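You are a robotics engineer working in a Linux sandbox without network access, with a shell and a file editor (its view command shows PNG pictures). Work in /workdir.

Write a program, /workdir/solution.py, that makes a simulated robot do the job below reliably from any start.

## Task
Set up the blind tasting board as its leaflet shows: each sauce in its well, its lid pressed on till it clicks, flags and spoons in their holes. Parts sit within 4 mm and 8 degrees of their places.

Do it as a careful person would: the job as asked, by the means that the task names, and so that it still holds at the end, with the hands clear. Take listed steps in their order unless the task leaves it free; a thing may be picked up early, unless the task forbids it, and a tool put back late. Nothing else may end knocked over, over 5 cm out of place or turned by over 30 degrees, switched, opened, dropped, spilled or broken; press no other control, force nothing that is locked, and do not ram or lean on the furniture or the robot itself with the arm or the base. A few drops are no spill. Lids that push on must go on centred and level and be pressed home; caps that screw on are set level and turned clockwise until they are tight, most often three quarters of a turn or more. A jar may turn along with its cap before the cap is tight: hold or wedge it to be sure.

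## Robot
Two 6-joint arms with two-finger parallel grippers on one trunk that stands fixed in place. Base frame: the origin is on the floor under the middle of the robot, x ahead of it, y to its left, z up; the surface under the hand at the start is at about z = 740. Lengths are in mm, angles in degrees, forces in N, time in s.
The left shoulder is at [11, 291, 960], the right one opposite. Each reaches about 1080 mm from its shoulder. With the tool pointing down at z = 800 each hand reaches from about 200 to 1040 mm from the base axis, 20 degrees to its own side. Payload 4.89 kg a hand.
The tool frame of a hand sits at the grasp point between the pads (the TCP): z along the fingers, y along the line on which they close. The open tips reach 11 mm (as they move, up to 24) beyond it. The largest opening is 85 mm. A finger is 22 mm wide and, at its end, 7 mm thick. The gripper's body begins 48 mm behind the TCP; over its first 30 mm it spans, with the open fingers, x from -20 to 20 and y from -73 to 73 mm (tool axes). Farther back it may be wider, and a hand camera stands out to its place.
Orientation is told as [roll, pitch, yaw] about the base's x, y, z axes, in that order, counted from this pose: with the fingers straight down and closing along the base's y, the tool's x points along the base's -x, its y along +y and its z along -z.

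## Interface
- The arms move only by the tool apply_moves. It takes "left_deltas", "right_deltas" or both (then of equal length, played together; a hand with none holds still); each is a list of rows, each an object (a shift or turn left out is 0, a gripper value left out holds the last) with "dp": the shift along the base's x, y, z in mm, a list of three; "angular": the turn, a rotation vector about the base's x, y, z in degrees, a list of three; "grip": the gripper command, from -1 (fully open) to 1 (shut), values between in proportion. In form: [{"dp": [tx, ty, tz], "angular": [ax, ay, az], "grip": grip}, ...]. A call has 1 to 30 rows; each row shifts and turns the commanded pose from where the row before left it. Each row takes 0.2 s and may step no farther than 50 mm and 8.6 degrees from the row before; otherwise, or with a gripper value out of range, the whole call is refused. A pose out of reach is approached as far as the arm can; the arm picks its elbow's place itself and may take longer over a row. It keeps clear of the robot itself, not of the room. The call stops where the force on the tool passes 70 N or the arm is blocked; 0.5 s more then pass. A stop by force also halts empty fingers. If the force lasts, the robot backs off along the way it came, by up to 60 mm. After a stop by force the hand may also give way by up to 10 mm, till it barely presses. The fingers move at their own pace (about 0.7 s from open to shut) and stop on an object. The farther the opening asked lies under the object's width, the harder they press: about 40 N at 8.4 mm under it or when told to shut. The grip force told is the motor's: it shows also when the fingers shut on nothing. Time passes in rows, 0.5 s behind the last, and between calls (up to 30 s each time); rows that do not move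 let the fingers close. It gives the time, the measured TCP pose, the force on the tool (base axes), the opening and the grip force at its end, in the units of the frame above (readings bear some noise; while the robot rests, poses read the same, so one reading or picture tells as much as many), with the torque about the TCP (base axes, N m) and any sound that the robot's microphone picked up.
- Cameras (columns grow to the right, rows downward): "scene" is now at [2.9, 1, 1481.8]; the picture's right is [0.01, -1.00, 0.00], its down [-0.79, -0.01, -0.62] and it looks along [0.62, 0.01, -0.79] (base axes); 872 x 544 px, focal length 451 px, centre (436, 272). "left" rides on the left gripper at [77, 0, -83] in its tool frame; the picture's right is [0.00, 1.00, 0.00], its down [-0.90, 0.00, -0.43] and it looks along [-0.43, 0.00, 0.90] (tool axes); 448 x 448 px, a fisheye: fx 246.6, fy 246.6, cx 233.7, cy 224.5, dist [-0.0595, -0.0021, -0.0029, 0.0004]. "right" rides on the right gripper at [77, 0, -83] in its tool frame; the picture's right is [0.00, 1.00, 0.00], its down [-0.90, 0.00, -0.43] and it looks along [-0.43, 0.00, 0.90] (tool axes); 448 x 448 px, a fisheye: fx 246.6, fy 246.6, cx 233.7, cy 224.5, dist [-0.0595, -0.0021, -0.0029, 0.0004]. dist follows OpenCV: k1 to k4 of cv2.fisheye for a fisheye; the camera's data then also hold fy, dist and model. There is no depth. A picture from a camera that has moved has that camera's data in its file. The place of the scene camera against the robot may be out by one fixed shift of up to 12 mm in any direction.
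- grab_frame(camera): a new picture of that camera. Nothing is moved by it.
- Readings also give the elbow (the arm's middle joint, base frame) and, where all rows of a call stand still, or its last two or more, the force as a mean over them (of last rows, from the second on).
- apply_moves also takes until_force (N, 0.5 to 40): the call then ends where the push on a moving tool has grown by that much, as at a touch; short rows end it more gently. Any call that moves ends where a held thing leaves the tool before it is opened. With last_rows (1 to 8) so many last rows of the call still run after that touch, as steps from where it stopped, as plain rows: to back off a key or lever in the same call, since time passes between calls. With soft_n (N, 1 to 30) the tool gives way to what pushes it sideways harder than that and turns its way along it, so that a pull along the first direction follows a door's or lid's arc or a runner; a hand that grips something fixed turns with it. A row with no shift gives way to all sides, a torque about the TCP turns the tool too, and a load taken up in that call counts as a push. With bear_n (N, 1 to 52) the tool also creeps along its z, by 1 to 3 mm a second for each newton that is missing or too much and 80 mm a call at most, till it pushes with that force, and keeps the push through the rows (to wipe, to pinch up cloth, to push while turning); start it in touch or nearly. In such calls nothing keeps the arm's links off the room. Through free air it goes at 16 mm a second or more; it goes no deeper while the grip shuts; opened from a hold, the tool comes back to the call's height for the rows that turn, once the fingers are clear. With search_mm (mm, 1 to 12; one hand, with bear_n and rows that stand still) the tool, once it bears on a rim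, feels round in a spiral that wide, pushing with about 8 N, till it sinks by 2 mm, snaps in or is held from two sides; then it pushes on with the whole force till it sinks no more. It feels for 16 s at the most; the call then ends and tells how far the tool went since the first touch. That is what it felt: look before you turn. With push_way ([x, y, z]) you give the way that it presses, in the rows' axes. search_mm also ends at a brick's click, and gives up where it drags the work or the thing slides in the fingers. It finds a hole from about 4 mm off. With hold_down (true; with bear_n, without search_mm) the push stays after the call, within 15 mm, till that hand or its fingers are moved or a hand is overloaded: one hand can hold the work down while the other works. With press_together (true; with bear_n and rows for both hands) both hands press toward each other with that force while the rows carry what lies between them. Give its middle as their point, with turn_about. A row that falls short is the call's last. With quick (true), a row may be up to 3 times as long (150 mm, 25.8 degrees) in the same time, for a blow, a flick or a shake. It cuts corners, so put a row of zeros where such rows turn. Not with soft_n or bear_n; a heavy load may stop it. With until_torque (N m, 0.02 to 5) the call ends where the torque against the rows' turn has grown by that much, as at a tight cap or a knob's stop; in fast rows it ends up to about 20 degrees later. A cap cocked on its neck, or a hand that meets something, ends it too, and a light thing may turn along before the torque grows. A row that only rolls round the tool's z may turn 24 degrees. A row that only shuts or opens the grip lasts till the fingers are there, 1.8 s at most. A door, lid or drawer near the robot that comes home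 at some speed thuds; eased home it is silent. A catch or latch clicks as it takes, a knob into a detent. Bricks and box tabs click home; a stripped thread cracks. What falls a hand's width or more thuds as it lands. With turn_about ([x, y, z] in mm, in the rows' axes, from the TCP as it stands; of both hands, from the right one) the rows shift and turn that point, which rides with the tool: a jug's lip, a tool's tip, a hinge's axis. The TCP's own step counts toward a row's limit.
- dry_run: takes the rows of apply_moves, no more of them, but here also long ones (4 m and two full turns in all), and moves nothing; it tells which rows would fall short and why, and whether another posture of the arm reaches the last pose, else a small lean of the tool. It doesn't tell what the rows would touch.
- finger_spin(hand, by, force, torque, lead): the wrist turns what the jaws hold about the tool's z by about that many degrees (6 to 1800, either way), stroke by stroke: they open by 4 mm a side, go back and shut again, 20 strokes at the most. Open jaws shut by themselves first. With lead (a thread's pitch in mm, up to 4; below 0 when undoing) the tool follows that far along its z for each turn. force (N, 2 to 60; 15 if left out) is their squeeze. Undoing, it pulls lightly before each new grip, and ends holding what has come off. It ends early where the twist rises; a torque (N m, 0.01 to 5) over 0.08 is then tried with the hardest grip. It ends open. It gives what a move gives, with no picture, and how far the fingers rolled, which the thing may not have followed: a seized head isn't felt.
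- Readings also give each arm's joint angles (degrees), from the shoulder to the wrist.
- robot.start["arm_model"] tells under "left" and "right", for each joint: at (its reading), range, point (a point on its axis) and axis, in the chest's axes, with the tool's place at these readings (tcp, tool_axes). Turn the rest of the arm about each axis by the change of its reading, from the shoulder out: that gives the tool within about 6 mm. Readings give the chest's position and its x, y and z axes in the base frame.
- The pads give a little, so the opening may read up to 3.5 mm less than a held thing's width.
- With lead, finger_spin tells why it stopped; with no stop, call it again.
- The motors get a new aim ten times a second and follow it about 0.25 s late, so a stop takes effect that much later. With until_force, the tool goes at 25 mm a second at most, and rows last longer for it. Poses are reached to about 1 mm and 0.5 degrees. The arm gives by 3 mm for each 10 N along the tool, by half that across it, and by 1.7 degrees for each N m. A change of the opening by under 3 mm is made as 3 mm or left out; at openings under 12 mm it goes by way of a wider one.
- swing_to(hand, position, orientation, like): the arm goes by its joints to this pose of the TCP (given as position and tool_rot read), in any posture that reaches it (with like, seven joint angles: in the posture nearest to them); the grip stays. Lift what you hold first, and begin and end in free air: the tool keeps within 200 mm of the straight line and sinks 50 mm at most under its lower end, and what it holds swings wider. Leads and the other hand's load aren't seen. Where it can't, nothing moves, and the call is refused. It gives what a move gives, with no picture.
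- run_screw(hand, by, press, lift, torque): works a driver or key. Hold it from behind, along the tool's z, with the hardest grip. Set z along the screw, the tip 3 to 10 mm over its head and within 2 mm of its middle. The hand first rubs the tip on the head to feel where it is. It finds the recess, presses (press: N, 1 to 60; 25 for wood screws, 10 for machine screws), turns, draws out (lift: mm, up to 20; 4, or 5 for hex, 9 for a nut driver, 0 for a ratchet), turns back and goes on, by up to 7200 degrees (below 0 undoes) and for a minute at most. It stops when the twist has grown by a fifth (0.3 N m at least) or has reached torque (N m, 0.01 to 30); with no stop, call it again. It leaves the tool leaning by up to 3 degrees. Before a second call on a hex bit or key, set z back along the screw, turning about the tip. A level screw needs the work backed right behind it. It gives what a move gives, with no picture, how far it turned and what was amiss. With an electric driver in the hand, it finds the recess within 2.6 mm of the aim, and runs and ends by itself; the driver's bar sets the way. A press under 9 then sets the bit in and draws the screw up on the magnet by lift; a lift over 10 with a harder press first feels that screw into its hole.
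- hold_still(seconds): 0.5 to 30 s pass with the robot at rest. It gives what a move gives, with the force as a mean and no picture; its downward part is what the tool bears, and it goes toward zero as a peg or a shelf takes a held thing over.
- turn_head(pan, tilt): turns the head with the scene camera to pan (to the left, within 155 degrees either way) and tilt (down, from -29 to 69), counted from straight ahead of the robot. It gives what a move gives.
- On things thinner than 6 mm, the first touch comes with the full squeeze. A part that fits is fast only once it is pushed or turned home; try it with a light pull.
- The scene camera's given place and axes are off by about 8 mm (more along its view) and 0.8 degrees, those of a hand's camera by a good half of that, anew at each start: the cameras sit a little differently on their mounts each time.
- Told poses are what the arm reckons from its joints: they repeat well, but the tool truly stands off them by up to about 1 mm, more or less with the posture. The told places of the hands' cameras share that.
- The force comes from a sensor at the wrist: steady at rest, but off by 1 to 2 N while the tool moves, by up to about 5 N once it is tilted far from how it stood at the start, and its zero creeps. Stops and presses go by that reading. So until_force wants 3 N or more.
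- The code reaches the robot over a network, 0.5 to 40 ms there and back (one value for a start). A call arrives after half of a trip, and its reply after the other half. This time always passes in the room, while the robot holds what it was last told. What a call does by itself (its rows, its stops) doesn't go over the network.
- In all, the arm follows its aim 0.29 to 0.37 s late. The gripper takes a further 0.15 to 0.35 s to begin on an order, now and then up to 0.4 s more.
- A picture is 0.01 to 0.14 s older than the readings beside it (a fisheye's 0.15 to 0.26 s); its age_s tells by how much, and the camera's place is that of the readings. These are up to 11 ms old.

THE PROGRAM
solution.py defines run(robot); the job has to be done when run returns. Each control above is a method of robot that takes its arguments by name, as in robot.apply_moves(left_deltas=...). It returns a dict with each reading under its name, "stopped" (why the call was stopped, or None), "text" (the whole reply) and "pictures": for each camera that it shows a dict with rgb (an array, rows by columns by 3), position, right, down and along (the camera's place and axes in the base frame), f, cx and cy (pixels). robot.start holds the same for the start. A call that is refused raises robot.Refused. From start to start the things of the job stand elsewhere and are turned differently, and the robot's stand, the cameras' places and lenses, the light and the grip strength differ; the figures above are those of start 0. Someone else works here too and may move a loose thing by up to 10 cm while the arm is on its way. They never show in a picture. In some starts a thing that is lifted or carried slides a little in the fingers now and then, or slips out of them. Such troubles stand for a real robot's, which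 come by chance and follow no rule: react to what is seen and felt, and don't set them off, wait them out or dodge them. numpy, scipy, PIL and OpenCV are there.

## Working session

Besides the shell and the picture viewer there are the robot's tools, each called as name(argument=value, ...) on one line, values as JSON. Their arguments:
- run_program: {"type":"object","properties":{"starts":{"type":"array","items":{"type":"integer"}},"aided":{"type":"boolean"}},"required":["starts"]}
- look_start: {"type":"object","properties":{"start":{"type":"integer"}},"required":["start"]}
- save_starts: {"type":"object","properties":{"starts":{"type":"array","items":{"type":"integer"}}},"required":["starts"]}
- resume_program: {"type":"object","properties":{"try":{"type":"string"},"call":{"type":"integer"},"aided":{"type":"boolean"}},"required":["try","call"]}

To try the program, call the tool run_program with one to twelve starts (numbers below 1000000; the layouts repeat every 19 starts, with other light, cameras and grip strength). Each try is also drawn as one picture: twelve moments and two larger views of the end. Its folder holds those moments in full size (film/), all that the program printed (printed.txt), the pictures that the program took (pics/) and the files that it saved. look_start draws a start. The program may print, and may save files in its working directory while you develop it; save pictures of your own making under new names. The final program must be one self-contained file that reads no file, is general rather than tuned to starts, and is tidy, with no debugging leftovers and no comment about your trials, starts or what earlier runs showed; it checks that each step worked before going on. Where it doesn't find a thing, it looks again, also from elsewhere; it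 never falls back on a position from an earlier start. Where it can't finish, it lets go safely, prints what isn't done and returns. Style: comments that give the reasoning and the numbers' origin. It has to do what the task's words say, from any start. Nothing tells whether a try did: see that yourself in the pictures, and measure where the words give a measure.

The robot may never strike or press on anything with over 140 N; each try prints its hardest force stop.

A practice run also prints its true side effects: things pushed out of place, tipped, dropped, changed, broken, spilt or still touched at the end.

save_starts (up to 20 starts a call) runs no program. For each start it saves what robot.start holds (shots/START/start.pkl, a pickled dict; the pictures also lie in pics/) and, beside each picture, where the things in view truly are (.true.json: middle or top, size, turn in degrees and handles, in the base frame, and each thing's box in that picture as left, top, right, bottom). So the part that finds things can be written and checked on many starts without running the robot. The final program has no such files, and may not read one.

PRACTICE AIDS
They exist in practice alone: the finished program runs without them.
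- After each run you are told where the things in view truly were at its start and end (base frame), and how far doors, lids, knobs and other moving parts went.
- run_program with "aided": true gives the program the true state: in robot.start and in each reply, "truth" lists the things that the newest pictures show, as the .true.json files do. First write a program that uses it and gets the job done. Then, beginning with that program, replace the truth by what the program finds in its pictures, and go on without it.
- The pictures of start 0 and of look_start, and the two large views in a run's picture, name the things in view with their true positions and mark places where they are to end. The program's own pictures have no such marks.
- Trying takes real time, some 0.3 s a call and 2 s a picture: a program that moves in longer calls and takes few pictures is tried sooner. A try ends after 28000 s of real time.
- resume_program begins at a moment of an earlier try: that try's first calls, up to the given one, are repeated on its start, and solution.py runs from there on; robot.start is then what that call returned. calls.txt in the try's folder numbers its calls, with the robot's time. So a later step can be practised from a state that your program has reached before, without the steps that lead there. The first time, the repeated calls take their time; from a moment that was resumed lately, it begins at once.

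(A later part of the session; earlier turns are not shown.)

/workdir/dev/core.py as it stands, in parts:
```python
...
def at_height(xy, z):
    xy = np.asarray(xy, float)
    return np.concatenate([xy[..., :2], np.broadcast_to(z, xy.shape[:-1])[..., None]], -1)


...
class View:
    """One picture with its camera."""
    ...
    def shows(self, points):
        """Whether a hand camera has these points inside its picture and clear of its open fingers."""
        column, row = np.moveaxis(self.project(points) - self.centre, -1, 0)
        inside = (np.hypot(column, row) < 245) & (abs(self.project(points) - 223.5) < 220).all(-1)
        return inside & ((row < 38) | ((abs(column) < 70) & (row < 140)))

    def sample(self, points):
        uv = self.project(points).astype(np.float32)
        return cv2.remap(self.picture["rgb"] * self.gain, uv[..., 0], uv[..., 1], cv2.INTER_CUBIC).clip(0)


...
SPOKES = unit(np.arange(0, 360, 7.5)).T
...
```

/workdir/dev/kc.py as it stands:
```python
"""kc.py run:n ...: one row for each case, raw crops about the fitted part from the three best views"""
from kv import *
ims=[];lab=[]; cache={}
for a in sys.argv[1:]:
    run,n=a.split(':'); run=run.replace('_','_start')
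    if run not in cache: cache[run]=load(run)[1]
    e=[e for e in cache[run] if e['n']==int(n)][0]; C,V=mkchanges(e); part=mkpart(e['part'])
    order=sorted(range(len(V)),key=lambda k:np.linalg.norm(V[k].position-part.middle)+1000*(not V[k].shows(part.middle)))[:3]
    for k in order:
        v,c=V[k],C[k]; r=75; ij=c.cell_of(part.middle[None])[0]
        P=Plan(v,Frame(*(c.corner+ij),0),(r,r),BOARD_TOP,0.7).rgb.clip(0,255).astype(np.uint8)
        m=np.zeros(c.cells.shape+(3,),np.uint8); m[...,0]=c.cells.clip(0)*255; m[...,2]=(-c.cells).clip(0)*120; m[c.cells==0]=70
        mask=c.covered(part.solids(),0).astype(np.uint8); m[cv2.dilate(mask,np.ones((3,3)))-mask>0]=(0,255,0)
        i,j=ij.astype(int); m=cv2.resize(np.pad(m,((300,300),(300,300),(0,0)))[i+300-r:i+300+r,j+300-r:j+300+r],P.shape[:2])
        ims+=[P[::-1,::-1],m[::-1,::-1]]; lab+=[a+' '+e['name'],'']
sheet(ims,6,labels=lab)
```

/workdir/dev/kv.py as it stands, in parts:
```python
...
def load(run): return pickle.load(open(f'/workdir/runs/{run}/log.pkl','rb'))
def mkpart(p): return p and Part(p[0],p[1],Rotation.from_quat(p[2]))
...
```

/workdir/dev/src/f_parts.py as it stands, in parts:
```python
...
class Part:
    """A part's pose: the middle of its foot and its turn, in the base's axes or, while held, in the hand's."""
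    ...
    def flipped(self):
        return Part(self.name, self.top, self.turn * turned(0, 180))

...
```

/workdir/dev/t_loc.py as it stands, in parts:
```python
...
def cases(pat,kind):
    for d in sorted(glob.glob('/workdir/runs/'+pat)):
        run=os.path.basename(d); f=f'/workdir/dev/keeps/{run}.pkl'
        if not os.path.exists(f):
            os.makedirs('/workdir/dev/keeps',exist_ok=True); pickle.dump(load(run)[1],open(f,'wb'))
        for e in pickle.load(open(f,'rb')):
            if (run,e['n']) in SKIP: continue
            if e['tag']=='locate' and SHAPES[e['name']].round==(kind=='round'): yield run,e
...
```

run_program(starts=[20,21,22,23,24,25,26,27,28,29], aided=true)

```text
start 20: the program ran to its end; ended at 1449 s after 1056 calls; force stops 0; side effects: none; picture: runs/018_start20/film.png
truly, at the start (base frame, mm): barbecue sauce sample middle [427.0, -169.0, 760.0], turned -19.0 degrees; pink flag middle [608.0, 88.0, 786.0], turned -75.0 degrees; mustard sample middle [330.0, -252.0, 760.0], turned 175.0 degrees; blue flag middle [572.0, 215.0, 786.0], turned -75.0 degrees; ketchup sample middle [626.0, -190.0, 760.0], turned 31.0 degrees; white flag middle [630.0, -1.0, 786.0], turned -75.0 degrees; relish sample middle [513.0, -262.0, 760.0], turned -79.0 degrees; purple flag middle [588.0, 170.0, 786.0], turned -75.0 degrees; burger sauce sample middle [296.0, 17.0, 760.0], turned -168.0 degrees; black flag middle [619.0, 42.0, 786.0], turned -75.0 degrees; mayonnaise sample middle [317.0, -110.0, 760.0], turned 102.0 degrees; teal flag middle [596.0, 127.0, 786.0], turned -75.0 degrees; tasting spoon middle [642.0, -41.0, 798.0], turned -75.0 degrees; tasting spoon middle [653.0, -84.0, 798.0], turned -75.0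 degrees; sample lid middle [303.0, 158.0, 746.0], turned -119.0 degrees; sample lid middle [397.0, 359.0, 746.0], turned -55.0 degrees
truly, at the end (base frame, mm): barbecue sauce sample middle [484.0, 179.0, 774.0], turned -64.0 degrees; pink flag middle [484.0, 138.0, 788.0], turned 90.0 degrees; mustard sample middle [483.0, 88.0, 774.0], turned 173.0 degrees; blue flag middle [485.0, 47.0, 788.0], turned -90.0 degrees; ketchup sample middle [484.0, -4.0, 774.0], turned 32.0 degrees; white flag middle [483.0, -49.0, 788.0], turned -90.0 degrees; relish sample middle [420.0, 179.0, 774.0], turned -80.0 degrees; purple flag middle [421.0, 135.0, 788.0], turned -90.0 degrees; burger sauce sample middle [421.0, 87.0, 774.0], turned -169.0 degrees; black flag middle [421.0, 43.0, 788.0], turned -90.0 degrees; mayonnaise sample middle [421.0, -5.0, 774.0], turned 101.0 degrees; teal flag middle [421.0, -49.0, 788.0], turned -90.0 degrees; tasting spoon middle [420.0, -86.0, 800.0], turned -90.0 degrees; tasting spoon middle [481.0, -90.0, 800.0], turned -90.0 degrees; sample lid middle [484.0, -4.0, 793.0], turned -58.0 degrees; sample lid middle [421.0, -5.0, 793.0], turned -40.0 degrees

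start 21: the program ran to its end; ended at 1581 s after 1148 calls; force stops 0; side effects: none; picture: runs/018_start21/film.png
truly, at the start (base frame, mm): barbecue sauce sample middle [348.0, -47.0, 760.0], turned 40.0 degrees; pink flag middle [641.0, -27.0, 786.0], turned -90.0 degrees; mustard sample middle [397.0, -261.0, 760.0], turned -95.0 degrees; blue flag middle [638.0, 105.0, 786.0], turned -90.0 degrees; ketchup sample middle [619.0, -274.0, 760.0], turned -139.0 degrees; white flag middle [639.0, -119.0, 786.0], turned -90.0 degrees; relish sample middle [719.0, -264.0, 760.0], turned 98.0 degrees; purple flag middle [641.0, 57.0, 786.0], turned -90.0 degrees; burger sauce sample middle [379.0, -134.0, 760.0], turned 58.0 degrees; black flag middle [639.0, -75.0, 786.0], turned -90.0 degrees; mayonnaise sample middle [597.0, -400.0, 760.0], turned 24.0 degrees; teal flag middle [639.0, 13.0, 786.0], turned -90.0 degrees; tasting spoon middle [639.0, -161.0, 798.0], turned -90.0 degrees; tasting spoon middle [639.0, -205.0, 798.0], turned -90.0 degrees; sample lid middle [365.0, 86.0, 746.0], turned -145.0 degrees; sample lid middle [601.0, 189.0, 746.0], turned 106.0 degrees
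truly, at the end (base frame, mm): barbecue sauce sample middle [534.0, 80.0, 774.0], turned 28.0 degrees; pink flag middle [534.0, 36.0, 788.0], turned 90.0 degrees; mustard sample middle [534.0, -12.0, 774.0], turned -95.0 degrees; blue flag middle [535.0, -53.0, 788.0], turned -90.0 degrees; ketchup sample middle [534.0, -104.0, 774.0], turned -153.0 degrees; white flag middle [535.0, -149.0, 788.0], turned -90.0 degrees; relish sample middle [470.0, 80.0, 774.0], turned 113.0 degrees; purple flag middle [470.0, 36.0, 788.0], turned -90.0 degrees; burger sauce sample middle [471.0, -12.0, 774.0], turned 59.0 degrees; black flag middle [470.0, -56.0, 788.0], turned -90.0 degrees; mayonnaise sample middle [471.0, -104.0, 774.0], turned 23.0 degrees; teal flag middle [471.0, -149.0, 788.0], turned -90.0 degrees; tasting spoon middle [532.0, -186.0, 800.0], turned -89.0 degrees; tasting spoon middle [471.0, -184.0, 800.0], turned -90.0 degrees; sample lid middle [534.0, -12.0, 793.0], turned -143.0 degrees; sample lid middle [534.0, 80.0, 793.0], turned 105.0 degrees

start 22: the program ran to its end; ended at 1898 s after 1310 calls; force stops 0; side effects: none; picture: runs/018_start22/film.png
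truly, at the start (base frame, mm): barbecue sauce sample middle [665.0, -284.0, 760.0], turned 115.0 degrees; pink flag middle [540.0, -16.0, 786.0], turned -87.0 degrees; mustard sample middle [478.0, -270.0, 760.0], turned 163.0 degrees; blue flag middle [532.0, 116.0, 786.0], turned -88.0 degrees; ketchup sample middle [275.0, -125.0, 760.0], turned 4.0 degrees; white flag middle [543.0, -107.0, 786.0], turned -87.0 degrees; relish sample middle [395.0, -232.0, 760.0], turned 9.0 degrees; purple flag middle [537.0, 69.0, 786.0], turned -88.0 degrees; burger sauce sample middle [246.0, -254.0, 760.0], turned 105.0 degrees; black flag middle [540.0, -64.0, 786.0], turned -87.0 degrees; mayonnaise sample middle [315.0, -267.0, 760.0], turned -170.0 degrees; teal flag middle [536.0, 24.0, 786.0], turned -87.0 degrees; tasting spoon middle [545.0, -150.0, 798.0], turned -87.0 degrees; tasting spoon middle [547.0, -194.0, 798.0], turned -87.0 degrees; sample lid middle [305.0, 348.0, 746.0], turned -176.0 degrees; sample lid middle [641.0, 261.0, 746.0], turned 113.0 degrees
truly, at the end (base frame, mm): barbecue sauce sample middle [435.0, 130.0, 774.0], turned 100.0 degrees; pink flag middle [434.0, 89.0, 788.0], turned -90.0 degrees; mustard sample middle [434.0, 38.0, 774.0], turned -133.0 degrees; blue flag middle [433.0, -3.0, 788.0], turned -90.0 degrees; ketchup sample middle [435.0, -54.0, 774.0], turned 4.0 degrees; white flag middle [432.0, -98.0, 788.0], turned -89.0 degrees; relish sample middle [370.0, 129.0, 774.0], turned 10.0 degrees; purple flag middle [370.0, 85.0, 788.0], turned -90.0 degrees; burger sauce sample middle [370.0, 37.0, 774.0], turned 102.0 degrees; black flag middle [370.0, -7.0, 788.0], turned -90.0 degrees; mayonnaise sample middle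 [370.0, -55.0, 774.0], turned 176.0 degrees; teal flag middle [371.0, -98.0, 788.0], turned -90.0 degrees; tasting spoon middle [367.0, -137.0, 800.0], turned -90.0 degrees; tasting spoon middle [437.0, -134.0, 800.0], turned -90.0 degrees; sample lid middle [370.0, 37.0, 793.0], turned -176.0 degrees; sample lid middle [435.0, 130.0, 793.0], turned 114.0 degrees

start 23: the program ran to its end; ended at 2083 s after 1403 calls; force stops 0; side effects: none; picture: runs/018_start23/film.png
truly, at the start (base frame, mm): barbecue sauce sample middle [649.0, -112.0, 760.0], turned 71.0 degrees; pink flag middle [625.0, 163.0, 786.0], turned -91.0 degrees; mustard sample middle [386.0, -159.0, 760.0], turned 74.0 degrees; blue flag middle [625.0, 295.0, 786.0], turned -91.0 degrees; ketchup sample middle [373.0, -28.0, 760.0], turned -167.0 degrees; white flag middle [622.0, 71.0, 786.0], turned -91.0 degrees; relish sample middle [452.0, -275.0, 760.0], turned 65.0 degrees; purple flag middle [628.0, 247.0, 786.0], turned -91.0 degrees; burger sauce sample middle [374.0, -306.0, 760.0], turned -179.0 degrees; black flag middle [623.0, 115.0, 786.0], turned -91.0 degrees; mayonnaise sample middle [586.0, -292.0, 760.0], turned -28.0 degrees; teal flag middle [624.0, 203.0, 786.0], turned -91.0 degrees; tasting spoon middle [622.0, 29.0, 798.0], turned -91.0 degrees; tasting spoon middle [621.0, -15.0, 798.0], turned -91.0 degrees; sample lid middle [360.0, 93.0, 746.0], turned 44.0 degrees; sample lid middle [609.0, 376.0, 746.0], turned 149.0 degrees
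truly, at the end (base frame, mm): barbecue sauce sample middle [535.0, 180.0, 774.0], turned 56.0 degrees; pink flag middle [534.0, 139.0, 788.0], turned -90.0 degrees; mustard sample middle [534.0, 88.0, 774.0], turned 75.0 degrees; blue flag middle [536.0, 43.0, 788.0], turned -90.0 degrees; ketchup sample middle [534.0, -4.0, 774.0], turned -167.0 degrees; white flag middle [534.0, -49.0, 788.0], turned -90.0 degrees; relish sample middle [471.0, 180.0, 774.0], turned 64.0 degrees; purple flag middle [470.0, 135.0, 788.0], turned -90.0 degrees; burger sauce sample middle [469.0, 87.0, 774.0], turned -148.0 degrees; black flag middle [469.0, 43.0, 788.0], turned -90.0 degrees; mayonnaise sample middle [470.0, -5.0, 774.0], turned -30.0 degrees; teal flag middle [469.0, -49.0, 788.0], turned -90.0 degrees; tasting spoon middle [534.0, -87.0, 800.0], turned -90.0 degrees; tasting spoon middle [470.0, -87.0, 800.0], turned -90.0 degrees; sample lid middle [534.0, -4.0, 793.0], turned 89.0 degrees; sample lid middle [471.0, 180.0, 793.0], turned 163.0 degrees

start 24: the program ran to its end; ended at 1550 s after 1084 calls; force stops 0; side effects: none; picture: runs/018_start24/film.png
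truly, at the start (base frame, mm): barbecue sauce sample middle [530.0, -180.0, 760.0], turned -13.0 degrees; pink flag middle [548.0, 65.0, 786.0], turned -77.0 degrees; mustard sample middle [324.0, -312.0, 760.0], turned -79.0 degrees; blue flag middle [515.0, 193.0, 786.0], turned -77.0 degrees; ketchup sample middle [576.0, -370.0, 760.0], turned -7.0 degrees; white flag middle [567.0, -24.0, 786.0], turned -77.0 degrees; relish sample middle [647.0, -270.0, 760.0], turned 14.0 degrees; purple flag middle [529.0, 148.0, 786.0], turned -77.0 degrees; burger sauce sample middle [275.0, -141.0, 760.0], turned -53.0 degrees; black flag middle [557.0, 18.0, 786.0], turned -77.0 degrees; mayonnaise sample middle [560.0, -288.0, 760.0], turned -105.0 degrees; teal flag middle [537.0, 104.0, 786.0], turned -77.0 degrees; tasting spoon middle [577.0, -65.0, 798.0], turned -77.0 degrees; tasting spoon middle [587.0, -108.0, 798.0], turned -77.0 degrees; sample lid middle [600.0, 265.0, 746.0], turned -20.0 degrees; sample lid middle [256.0, 70.0, 746.0], turned 38.0 degrees
truly, at the end (base frame, mm): barbecue sauce sample middle [434.0, 130.0, 774.0], turned -31.0 degrees; pink flag middle [435.0, 89.0, 788.0], turned -90.0 degrees; mustard sample middle [435.0, 39.0, 774.0], turned -95.0 degrees; blue flag middle [435.0, -3.0, 788.0], turned -90.0 degrees; ketchup sample middle [434.0, -55.0, 774.0], turned -7.0 degrees; white flag middle [435.0, -99.0, 788.0], turned -90.0 degrees; relish sample middle [371.0, 130.0, 774.0], turned 14.0 degrees; purple flag middle [370.0, 86.0, 788.0], turned 89.0 degrees; burger sauce sample middle [370.0, 38.0, 774.0], turned -54.0 degrees; black flag middle [371.0, -7.0, 788.0], turned -90.0 degrees; mayonnaise sample middle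 [370.0, -54.0, 774.0], turned -105.0 degrees; teal flag middle [371.0, -99.0, 788.0], turned -90.0 degrees; tasting spoon middle [369.0, -139.0, 800.0], turned -90.0 degrees; tasting spoon middle [434.0, -137.0, 800.0], turned -90.0 degrees; sample lid middle [370.0, -54.0, 793.0], turned -21.0 degrees; sample lid middle [434.0, -55.0, 793.0], turned 38.0 degrees

start 25: the program ran to its end; ended at 1594 s after 1131 calls; force stops 0; side effects: none; picture: runs/018_start25/film.png
truly, at the start (base frame, mm): barbecue sauce sample middle [668.0, 58.0, 760.0], turned 88.0 degrees; pink flag middle [587.0, 197.0, 786.0], turned -92.0 degrees; mustard sample middle [652.0, -45.0, 760.0], turned -37.0 degrees; blue flag middle [589.0, 329.0, 786.0], turned -92.0 degrees; ketchup sample middle [321.0, -5.0, 760.0], turned 63.0 degrees; white flag middle [582.0, 105.0, 786.0], turned -92.0 degrees; relish sample middle [433.0, -192.0, 760.0], turned 35.0 degrees; purple flag middle [591.0, 281.0, 786.0], turned -92.0 degrees; burger sauce sample middle [468.0, -89.0, 760.0], turned -94.0 degrees; black flag middle [584.0, 149.0, 786.0], turned -92.0 degrees; mayonnaise sample middle [649.0, -138.0, 760.0], turned 17.0 degrees; teal flag middle [587.0, 237.0, 786.0], turned -92.0 degrees; tasting spoon middle [581.0, 63.0, 798.0], turned -92.0 degrees; tasting spoon middle [580.0, 19.0, 798.0], turned -92.0 degrees; sample lid middle [661.0, 435.0, 746.0], turned 104.0 degrees; sample lid middle [300.0, 191.0, 746.0], turned 8.0 degrees
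truly, at the end (base frame, mm): barbecue sauce sample middle [483.0, 273.0, 774.0], turned 103.0 degrees; pink flag middle [484.0, 229.0, 788.0], turned -89.0 degrees; mustard sample middle [484.0, 182.0, 774.0], turned -36.0 degrees; blue flag middle [485.0, 137.0, 788.0], turned -89.0 degrees; ketchup sample middle [485.0, 91.0, 774.0], turned 64.0 degrees; white flag middle [485.0, 45.0, 788.0], turned -89.0 degrees; relish sample middle [419.0, 273.0, 774.0], turned 36.0 degrees; purple flag middle [420.0, 228.0, 788.0], turned -89.0 degrees; burger sauce sample middle [420.0, 182.0, 774.0], turned -93.0 degrees; black flag middle [421.0, 136.0, 788.0], turned -90.0 degrees; mayonnaise sample middle [421.0, 89.0, 774.0], turned 13.0 degrees; teal flag middle [422.0, 45.0, 788.0], turned -89.0 degrees; tasting spoon middle [486.0, 4.0, 800.0], turned -89.0 degrees; tasting spoon middle [419.0, 8.0, 800.0], turned -89.0 degrees; sample lid middle [419.0, 273.0, 793.0], turned 104.0 degrees; sample lid middle [484.0, 182.0, 793.0], turned 10.0 degrees

start 26: the program ran to its end; ended at 1685 s after 1187 calls; force stops 0; side effects: none; picture: runs/018_start26/film.png
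truly, at the start (base frame, mm): barbecue sauce sample middle [308.0, -263.0, 760.0], turned -95.0 degrees; pink flag middle [640.0, 136.0, 786.0], turned -94.0 degrees; mustard sample middle [407.0, -219.0, 760.0], turned -153.0 degrees; blue flag middle [645.0, 267.0, 786.0], turned -94.0 degrees; ketchup sample middle [635.0, -127.0, 760.0], turned -164.0 degrees; white flag middle [632.0, 44.0, 786.0], turned -94.0 degrees; relish sample middle [316.0, 5.0, 760.0], turned -146.0 degrees; purple flag middle [646.0, 220.0, 786.0], turned -94.0 degrees; burger sauce sample middle [586.0, -258.0, 760.0], turned -65.0 degrees; black flag middle [635.0, 88.0, 786.0], turned -94.0 degrees; mayonnaise sample middle [456.0, -112.0, 760.0], turned 118.0 degrees; teal flag middle [640.0, 176.0, 786.0], turned -94.0 degrees; tasting spoon middle [630.0, 2.0, 798.0], turned -94.0 degrees; tasting spoon middle [628.0, -42.0, 798.0], turned -94.0 degrees; sample lid middle [379.0, 431.0, 746.0], turned -12.0 degrees; sample lid middle [516.0, 382.0, 746.0], turned 102.0 degrees
truly, at the end (base frame, mm): barbecue sauce sample middle [484.0, 230.0, 774.0], turned -51.0 degrees; pink flag middle [484.0, 189.0, 788.0], turned -90.0 degrees; mustard sample middle [484.0, 137.0, 774.0], turned -153.0 degrees; blue flag middle [485.0, 97.0, 788.0], turned -90.0 degrees; ketchup sample middle [485.0, 46.0, 774.0], turned 114.0 degrees; white flag middle [484.0, 1.0, 788.0], turned -90.0 degrees; relish sample middle [420.0, 230.0, 774.0], turned -146.0 degrees; purple flag middle [422.0, 187.0, 788.0], turned 90.0 degrees; burger sauce sample middle [420.0, 138.0, 774.0], turned -65.0 degrees; black flag middle [420.0, 93.0, 788.0], turned -90.0 degrees; mayonnaise sample middle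 [420.0, 46.0, 774.0], turned 129.0 degrees; teal flag middle [420.0, 1.0, 788.0], turned -91.0 degrees; tasting spoon middle [418.0, -35.0, 800.0], turned -89.0 degrees; tasting spoon middle [482.0, -34.0, 800.0], turned -90.0 degrees; sample lid middle [420.0, 46.0, 793.0], turned -12.0 degrees; sample lid middle [484.0, 230.0, 793.0], turned 101.0 degrees

start 27: the program ran to its end; ended at 2009 s after 1398 calls; force stops 0; side effects: none; picture: runs/018_start27/film.png
truly, at the start (base frame, mm): barbecue sauce sample middle [523.0, -155.0, 760.0], turned -39.0 degrees; pink flag middle [636.0, 93.0, 786.0], turned -99.0 degrees; mustard sample middle [434.0, -169.0, 760.0], turned 21.0 degrees; blue flag middle [655.0, 223.0, 786.0], turned -99.0 degrees; ketchup sample middle [337.0, -212.0, 760.0], turned -7.0 degrees; white flag middle [620.0, 3.0, 786.0], turned -99.0 degrees; relish sample middle [652.0, -204.0, 760.0], turned -97.0 degrees; purple flag middle [651.0, 176.0, 786.0], turned -99.0 degrees; burger sauce sample middle [412.0, -259.0, 760.0], turned 144.0 degrees; black flag middle [627.0, 46.0, 786.0], turned -99.0 degrees; mayonnaise sample middle [520.0, -242.0, 760.0], turned -172.0 degrees; teal flag middle [641.0, 133.0, 786.0], turned -99.0 degrees; tasting spoon middle [614.0, -39.0, 798.0], turned -99.0 degrees; tasting spoon middle [607.0, -83.0, 798.0], turned -99.0 degrees; sample lid middle [302.0, 136.0, 746.0], turned -172.0 degrees; sample lid middle [521.0, 407.0, 746.0], turned -73.0 degrees
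truly, at the end (base frame, mm): barbecue sauce sample middle [483.0, 179.0, 774.0], turned -99.0 degrees; pink flag middle [484.0, 139.0, 788.0], turned -90.0 degrees; mustard sample middle [484.0, 87.0, 774.0], turned 21.0 degrees; blue flag middle [484.0, 47.0, 788.0], turned -90.0 degrees; ketchup sample middle [485.0, -3.0, 774.0], turned -37.0 degrees; white flag middle [484.0, -49.0, 788.0], turned -90.0 degrees; relish sample middle [420.0, 179.0, 774.0], turned -98.0 degrees; purple flag middle [412.0, 115.0, 769.0], turned 92.0 degrees; burger sauce sample middle [419.0, 87.0, 774.0], turned 148.0 degrees; black flag middle [420.0, 47.0, 788.0], turned 90.0 degrees; mayonnaise sample middle [420.0, -5.0, 774.0], turned -172.0 degrees; teal flag middle [420.0, -49.0, 788.0], turned -90.0 degrees; tasting spoon middle [483.0, -84.0, 800.0], turned -89.0 degrees; tasting spoon middle [420.0, -87.0, 800.0], turned -89.0 degrees; sample lid middle [485.0, -3.0, 793.0], turned 143.0 degrees; sample lid middle [420.0, 179.0, 793.0], turned -88.0 degrees
Not done: the purple flag: the fingers did not close on it

start 28: the program ran to its end; ended at 1547 s after 1095 calls; force stops 0; side effects: none; picture: runs/018_start28/film.png
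truly, at the start (base frame, mm): barbecue sauce sample middle [435.0, -60.0, 760.0], turned 40.0 degrees; pink flag middle [593.0, 163.0, 786.0], turned -92.0 degrees; mustard sample middle [668.0, 85.0, 760.0], turned -104.0 degrees; blue flag middle [595.0, 294.0, 786.0], turned -92.0 degrees; ketchup sample middle [514.0, -85.0, 760.0], turned 5.0 degrees; white flag middle [589.0, 71.0, 786.0], turned -92.0 degrees; relish sample middle [594.0, -118.0, 760.0], turned 55.0 degrees; purple flag middle [597.0, 247.0, 786.0], turned -92.0 degrees; burger sauce sample middle [307.0, -16.0, 760.0], turned -123.0 degrees; black flag middle [590.0, 115.0, 786.0], turned -92.0 degrees; mayonnaise sample middle [480.0, -182.0, 760.0], turned -168.0 degrees; teal flag middle [593.0, 203.0, 786.0], turned -92.0 degrees; tasting spoon middle [588.0, 29.0, 798.0], turned -92.0 degrees; tasting spoon middle [587.0, -15.0, 798.0], turned -92.0 degrees; sample lid middle [309.0, 106.0, 746.0], turned 137.0 degrees; sample lid middle [352.0, 379.0, 746.0], turned 148.0 degrees
truly, at the end (base frame, mm): barbecue sauce sample middle [485.0, 280.0, 774.0], turned -20.0 degrees; pink flag middle [483.0, 239.0, 788.0], turned -90.0 degrees; mustard sample middle [484.0, 189.0, 774.0], turned -75.0 degrees; blue flag middle [484.0, 147.0, 788.0], turned -90.0 degrees; ketchup sample middle [484.0, 96.0, 774.0], turned -21.0 degrees; white flag middle [485.0, 51.0, 788.0], turned -90.0 degrees; relish sample middle [420.0, 279.0, 774.0], turned 54.0 degrees; purple flag middle [420.0, 235.0, 788.0], turned -90.0 degrees; burger sauce sample middle [421.0, 188.0, 774.0], turned -124.0 degrees; black flag middle [421.0, 143.0, 788.0], turned -90.0 degrees; mayonnaise sample middle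 [420.0, 95.0, 774.0], turned -167.0 degrees; teal flag middle [420.0, 51.0, 788.0], turned -90.0 degrees; tasting spoon middle [418.0, 16.0, 800.0], turned -90.0 degrees; tasting spoon middle [485.0, 15.0, 800.0], turned -90.0 degrees; sample lid middle [484.0, 96.0, 793.0], turned 92.0 degrees; sample lid middle [420.0, 95.0, 793.0], turned 148.0 degrees

start 29: the program ran to its end; ended at 1445 s after 1068 calls; force stops 0; side effects: none; picture: runs/018_start29/film.png
truly, at the start (base frame, mm): barbecue sauce sample middle [505.0, -78.0, 760.0], turned 82.0 degrees; pink flag middle [783.0, -17.0, 786.0], turned -94.0 degrees; mustard sample middle [579.0, -257.0, 760.0], turned -108.0 degrees; blue flag middle [789.0, 115.0, 786.0], turned -94.0 degrees; ketchup sample middle [538.0, -330.0, 760.0], turned 75.0 degrees; white flag middle [776.0, -108.0, 786.0], turned -94.0 degrees; relish sample middle [492.0, -209.0, 760.0], turned 158.0 degrees; purple flag middle [790.0, 67.0, 786.0], turned -94.0 degrees; burger sauce sample middle [655.0, -275.0, 760.0], turned -27.0 degrees; black flag middle [778.0, -64.0, 786.0], turned -94.0 degrees; mayonnaise sample middle [747.0, -325.0, 760.0], turned -85.0 degrees; teal flag middle [784.0, 24.0, 786.0], turned -94.0 degrees; tasting spoon middle [774.0, -150.0, 798.0], turned -94.0 degrees; tasting spoon middle [771.0, -194.0, 798.0], turned -94.0 degrees; sample lid middle [574.0, 239.0, 746.0], turned -123.0 degrees; sample lid middle [508.0, 29.0, 746.0], turned 107.0 degrees
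truly, at the end (base frame, mm): barbecue sauce sample middle [684.0, 130.0, 774.0], turned 37.0 degrees; pink flag middle [684.0, 89.0, 788.0], turned -90.0 degrees; mustard sample middle [684.0, 38.0, 774.0], turned -108.0 degrees; blue flag middle [684.0, -3.0, 788.0], turned -90.0 degrees; ketchup sample middle [684.0, -55.0, 774.0], turned 75.0 degrees; white flag middle [685.0, -99.0, 788.0], turned -90.0 degrees; relish sample middle [620.0, 130.0, 774.0], turned 159.0 degrees; purple flag middle [620.0, 86.0, 788.0], turned -90.0 degrees; burger sauce sample middle [620.0, 38.0, 774.0], turned -27.0 degrees; black flag middle [620.0, -7.0, 788.0], turned -90.0 degrees; mayonnaise sample middle [621.0, -54.0, 774.0], turned -84.0 degrees; teal flag middle [620.0, -99.0, 788.0], turned -90.0 degrees; tasting spoon middle [621.0, -138.0, 800.0], turned -90.0 degrees; tasting spoon middle [682.0, -135.0, 800.0], turned -89.0 degrees; sample lid middle [621.0, -54.0, 793.0], turned -123.0 degrees; sample lid middle [684.0, -55.0, 793.0], turned 77.0 degrees
```

```bash
cd /workdir/dev; python ns.py '018*'; grep -c straightened ../runs/018*/notes.txt | tr '\n' ' '; grep -h "made room\|slid to" ../runs/018*/notes.txt
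```

```text
## 018_start20 
   pink flag : DROP L780(z788 t4/3 e2) grab 
   front spoon : DROP search 
## 018_start21 
   barbecue : !where it was STOP !of the fingers 
   lid ketchup : DROP L456(z746 t0/0 e259) 
   lid mustard : DROP L534(z795 t0/0 e1) 
   pink flag : DROP L894(z788 t4/3 e1) grab 
## 018_start22 
   mustard : DROP L150(z782 t55/56 e2) grab down 
   lid ketchup : DROP L459(z746 t0/0 e290 up) !in its place L541(z746 t0/180 e381) grab over down L593(z746 t0/0 e580 up) 
   lid relish : DROP L909(z793 t0/0 e145 up) 
   teal flag : DROP search 
## 018_start23 
   lid burger sauce : DROP L584(z746 t0/0 e202 up) !in its place L665(z793 t0/180 e112) grab over down L716(z793 t0/0 e209 up) 
   blue flag : DROP L916(z788 t4/4 e3) grab search 
   purple flag : DROP L1096(z788 t5/4 e2) grab 
   front spoon : search !in its place L1233(z800 t4/6 e1) grab search search !into its place down L1297(z743 t90/90 e4) grab over 
## 018_start24 
   mustard : !close on it search 
   purple flag : DROP L912(z788 t4/4 e0) grab 
## 018_start25 
   ketchup : !close on it 
   lid barbecue : DROP L527(z793 t0/0 e92) 
   blue flag : DROP search 
   front spoon : DROP L1030(z800 t4/5 e1) grab search 
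## 018_start26 
   ketchup : DROP 
   mayonnaise : DROP L298(z787 t16/18 e1) grab down search 
   purple flag : DROP L1020(z788 t4/3 e2) grab search 
## 018_start27 
   ketchup : STOP !of the fingers 
   burger sauce : DROP 
   black flag : DROP L948(z788 t4/2 e1) grab search 
   purple flag : DROP L1026(z769 t90/115 e17) !close on it L1060(z769 t90/116 e18) !close on it L1092(z769 t90/116 e18) !close on it L1126(z769 t90/118 e19) !close on it L1160(z769 t90/124 e24) !close on it L1195(z769 t90/118 e19) !close on it ...
## 018_start28 
   ketchup : DROP 
   purple flag : DROP L916(z768 t129/128 e3) grab over search 
## 018_start29 
   relish : DROP 
../runs/018_start20/notes.txt:2 ../runs/018_start21/notes.txt:2 ../runs/018_start22/notes.txt:0 ../runs/018_start23/notes.txt:7 ../runs/018_start24/notes.txt:5 ../runs/018_start25/notes.txt:7 ../runs/018_start26/notes.txt:5 ../runs/018_start27/notes.txt:5 ../runs/018_start28/notes.txt:5 ../runs/018_start29/notes.txt:0 [170] slid to [  1.25   0.14 -42.1 ]
[222] slid to [  3.37   0.88 -53.5 ]
[603] slid to [  0.62   0.58 -29.29]
[262] slid to [ -5.45   0.61 -31.29]
```

```bash
cd /workdir/runs; s(){ echo "-- $1"; awk -F'[][]' "\$2>=$2 && \$2<=$3" 018_start$1/notes.txt | cut -c1-190; }; grep -n -B4 -A9 "close on it" 018_start24/notes.txt 018_start25/notes.txt | cut -d- -f3- | cut -c1-160; s 23 1175 1275; cd ../dev; python kc.py 018_22:459 018_23:584 018_27:1026 018_23:1233 2>&1 | grep -v Warn
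```

```text
[90] lowered -0.1 aim [-0.2  -0.15]
[96] seen [-0.52 -0.61  0.  ]
[96] ===== the mustard jar
[114] grip right cost 3.14 ready True passable False [0. 0. 0.] [  0.    0.  -37.5] 51
018_start24/notes.txt:12:[121] SETBACK place mustard the fingers did not close on it
[160] grip right cost 15.9 ready True passable False [-3.88 14.49 15.  ] [  7.2   -0.   -38.88] 17
[169] load [0.8  0.36 0.  ] 17.14 0.9
[176] load [-0.72 -0.24  0.  ] 16.94 0.9
[182] lowered 10.3 aim [0.05 0.17]
[183] STOP stopped in row 3 (right hand): it sank and bears again, or is held from two sides; the commanded pose is now the measured one
[183] searched [ 0.2  1.6 -9.7] [1.4, -0.7, 1.0]
[191] seen [-0.22  0.95  0.  ]
[191] ===== the barbecue jar
[208] grip right cost 3.18 ready True passable False [ 0.  0. 30.] [  0.    0.  -37.5] 59

[40] calibrated left [-0.55  1.27  3.3  -0.29  0.09  0.19] [452.72 188.34] -0.01 [184.83 182.6  175.5 ]
[45] rack [585.93 173.31] -1.81
[67] ===== the ketchup jar
[73] grip right cost 13.59 ready True passable False [ -0.  -0. -30.] [  0.    0.  -37.5] 75
018_start25/notes.txt:6:[80] SETBACK place ketchup the fingers did not close on it
[122] grip right cost 10.54 ready True passable False [0. 0. 0.] [  0.    0.  -37.5] 75
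[130] load [0.28 0.63 0.  ] 17.11 0.92
[136] load [-0.4  0.1  0. ] 16.86 0.92
[142] lowered 0.4 aim [-0.02  0.32]
[148] seen [-0.15  0.23  0.  ]
[148] ===== the mustard jar
[169] grip right cost 2.9 ready True passable False [0. 0. 0.] [  0.    0.  -37.5] 62
[177] load [0.43 0.67 0.  ] 17.18 0.85
[183] load [0.05 0.22 0.  ] 16.91 0.96
-- 23
[1182] picked spoon hole [0.43 0.19] [   0.46   -0.   -103.1 ] 4.3
[1193] lowered 21.2 aim [ 0.18 -0.78]
[1194] searched [ -3.2   6.8 -20.7] [3.8, -2.5, 7.5]
[1210] stands spoon (array([468.61, -81.79, 800.41]), 'tilt', 15, 'axis', array([-0.06,  0.26,  0.96])) extra False TRUTH [([468.0, -84.0, 800.0], 4, -89.0)]
[1210] SETBACK place spoon it is not seen to be in its place
[1233] locate spoon (array([468.3 , -84.62, 800.31]), 'tilt', 6, 'axis', array([-0.05,  0.1 ,  0.99])) extra [] TRUTH [([468.0, -84.0, 800.0], 4, -89.0)]
[1234] grip right cost 9.8 ready True passable False [  0.15  -2.3  -86.18] [   9.33    0.   -101.51] 54
[1238] rescued 4.3 [   8.69    0.   -102.36]
[1249] board from higher up True
[1260] lowered 22.01 aim [-0.13 -0.45]
[1261] searched [-4.7  2.4 -1.9] [5.3, -2.6, 8.6]
[1264] searched [-6.5  0.7 -3. ] [6.0, -2.1, 7.7]
[1266] SETBACK place spoon it does not go into its place
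[1272] put down (-70, -300) 35 14.92
```

View /workdir/dev/m1.png

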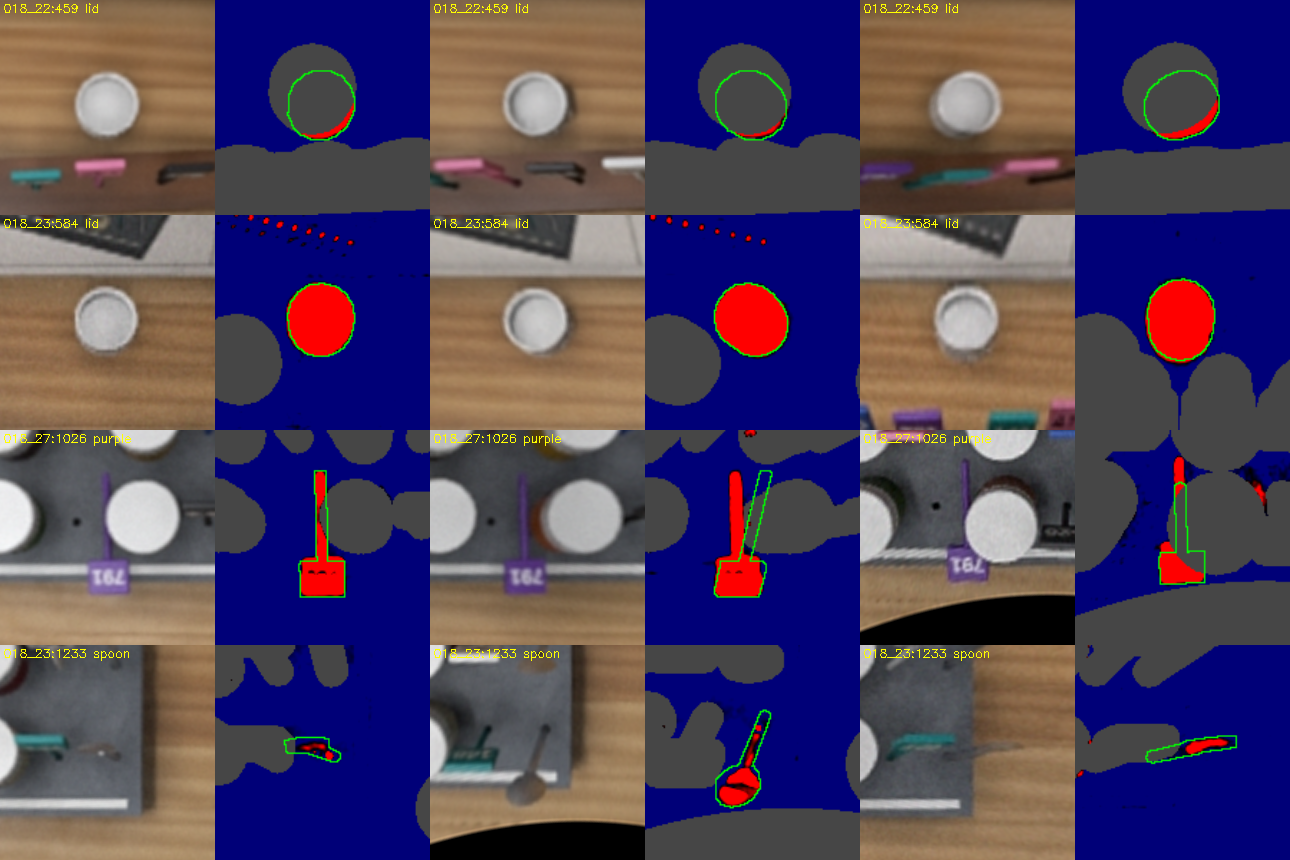

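```bash
cd /workdir/dev; cat > t_q.py <<'E'
from kv import *
for run,name,lo,hi in (('018_start24','mustard',100,170),('018_start25','ketchup',60,130)):
    for e in load(run)[0]:
        if lo<e['n']<hi and 'pick' in e['tag'] or lo<e['n']<hi and 'views_of' in e['tag']:
            print(run,e['n'],e['tag'],e['pos'],e['gap'],[t['centre'] for t in e['truth'] if name in t['name']])
E
python t_q.py; cat > t_hollow.py <<'E'
from t_loc import *
HOL={('016_start16',444),('016_start16',487),('018_start22',459),('018_start22',541),('018_start23',584),('018_start23',665)}
def stat(V,lid):
    out=[]
    for v in V:
        s=v.position-lid.top; c=s@lid.axis/np.linalg.norm(s)
        if c<.6 or not v.shows(lid.top): continue
        P=lid.top+at_height(SPOKES[:,None]*np.arange(2,20.1,1)[:,None],0)@lid.axes.T
        L=v.sample(P).mean(-1)
        dip=np.maximum.accumulate(L[:,::-1],1)[:,::-1]  # brightest farther out
        dip=np.minimum(dip,np.maximum.accumulate(L,1))
        P2=lid.top+at_height(SPOKES[:,None]*np.arange(2,24.1,1)[:,None],0)@lid.axes.T
        L2=v.sample(P2).mean(-1); d2=np.minimum(np.maximum.accumulate(L2[:,::-1],1)[:,::-1],np.maximum.accumulate(L2,1))
        out.append((c,np.percentile(L,10)/np.percentile(L,90),np.median((1-L2/d2).max(1))))
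    return np.array(out)
np.set_printoptions(precision=2,suppress=True,linewidth=200)
neg=[]
for run,e in cases('01[68]*','round'):
    if e['name']!='lid' or not e['part'] or (run,e['n']) in (('016_start16',860),('016_start18',1020)): continue
    V=[View(*n[:3]) for a in e['arms'] for n in a['new']]; p=mkpart(e['part']); p=p if p.axis[2]>0 else p.flipped()
    s=stat(V,p); print(run[:3],run[-2:],e['n'],'HOLLOW' if (run,e['n']) in HOL else '      ',round(p.tilt),s[:,1],s[:,2]) if len(s) else print(run,e['n'],'none')
    for S in e['standing']:
        if len(S)==32 and np.ptp(S[:,2])==12 and S[:,2].min()<790:
            s=stat(V,Part('lid',at_height(S.mean(0),S[:,2].min())))
            if len(s): neg+=list(s)
neg=np.array(neg); print(len(neg),np.percentile(neg[:,1],[0,1,5,50]),np.percentile(neg[:,2],[50,95,99,100]))
E
python t_hollow.py
```

```text
018_start24 113 view_from<views_of [ 338.1 -307.   930.7] 58.3 [[324.0, -312.0, 760.0]]
018_start24 118 pick_round<place [ 324.7 -312.6  893. ] 58.3 [[324.0, -312.0, 760.0]]
018_start24 159 view_from<views_of [ 300.4 -240.7  930.4] 58.3 [[233.0, -290.0, 760.0]]
018_start24 165 pick_round<place [ 265.2 -281.6  890.1] 58.3 [[233.0, -290.0, 760.0]]
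018_start24 169 pick_round<place [ 234.8 -290.2  780.5] 41.5 [[233.0, -290.0, 761.0]]
018_start25 72 view_from<views_of [321.8  -3.9 930.3] 58.0 [[321.0, -5.0, 760.0]]
018_start25 77 pick_round<place [321.9  -3.5 892.3] 58.4 [[321.0, -5.0, 760.0]]
018_start25 121 view_from<views_of [356.6 -98.1 930.7] 58.0 [[356.0, -98.0, 760.0]]
018_start25 126 pick_round<place [357.5 -97.8 892.5] 58.0 [[356.0, -98.0, 760.0]]
016 16 444 HOLLOW 52 [0.78 0.73 0.7 ] [0.07 0.12 0.09]
016 16 487 HOLLOW 6 [0.76 0.77 0.83 0.68 0.73] [0.16 0.21 0.14 0.25 0.22]
016 16 544        5 [0.98 0.97 0.98 0.98 0.98] [0.01 0.01 0.01 0.01 0.01]
016 16 651        14 [0.94 0.95 0.98 0.98] [0.01 0.01 0.01 0.01]
016 17 847        20 [0.81 0.88 0.67 0.69] [0.01 0.01 0.01 0.05]
016 18 903        3 [0.94 0.96 0.97 0.97 0.98 0.98] [0.01 0.01 0.01 0.01 0.01 0.01]
016 19 631        32 [0.91 0.7  0.96] [0.03 0.05 0.03]
016 19 674        3 [0.97 0.96 0.97 0.97 0.98] [0.01 0.01 0.02 0.02 0.01]
016 19 784        7 [0.98 0.97 0.98 0.97] [0.01 0.03 0.01 0.03]
018 21 456        0 [0.98 0.99 0.98 0.96 0.96 0.95] [0.01 0.01 0.01 0.02 0.02 0.03]
018 21 534        0 [0.95 0.95 0.96 0.98 0.99 0.98] [0.03 0.03 0.03 0.01 0.01 0.01]
018 22 459 HOLLOW 0 [0.77 0.88 0.8  0.39] [0.09 0.05 0.06 0.17]
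018 22 541 HOLLOW 0 [0.79 0.73 0.82 0.73 0.66 0.78] [0.13 0.23 0.09 0.18 0.23 0.22]
018 22 593        0 [0.95 0.96 0.98 0.98 0.98] [0.   0.01 0.01 0.01 0.  ]
018 22 909        0 [0.98 0.97 0.98 0.99] [0.01 0.01 0.01 0.  ]
018 23 584 HOLLOW 0 [0.77 0.88 0.62 0.77] [0.11 0.11 0.25 0.11]
018 23 665 HOLLOW 0 [0.81 0.69 0.84 0.64 0.55 0.69] [0.21 0.3  0.17 0.23 0.31 0.19]
018 23 716        0 [0.98 0.98 0.98 0.97 0.96] [0.01 0.01 0.01 0.01 0.02]
018 25 527        0 [0.95 0.97 0.97 0.98 0.98 0.97] [0.02 0.02 0.01 0.01 0.01 0.01]
398 [0.41 0.93 0.95 0.98] [nan nan nan nan]/workdir/dev/t_hollow.py:14: RuntimeWarning: invalid value encountered in divide
  out.append((c,np.percentile(L,10)/np.percentile(L,90),np.median((1-L2/d2).max(1))))
```

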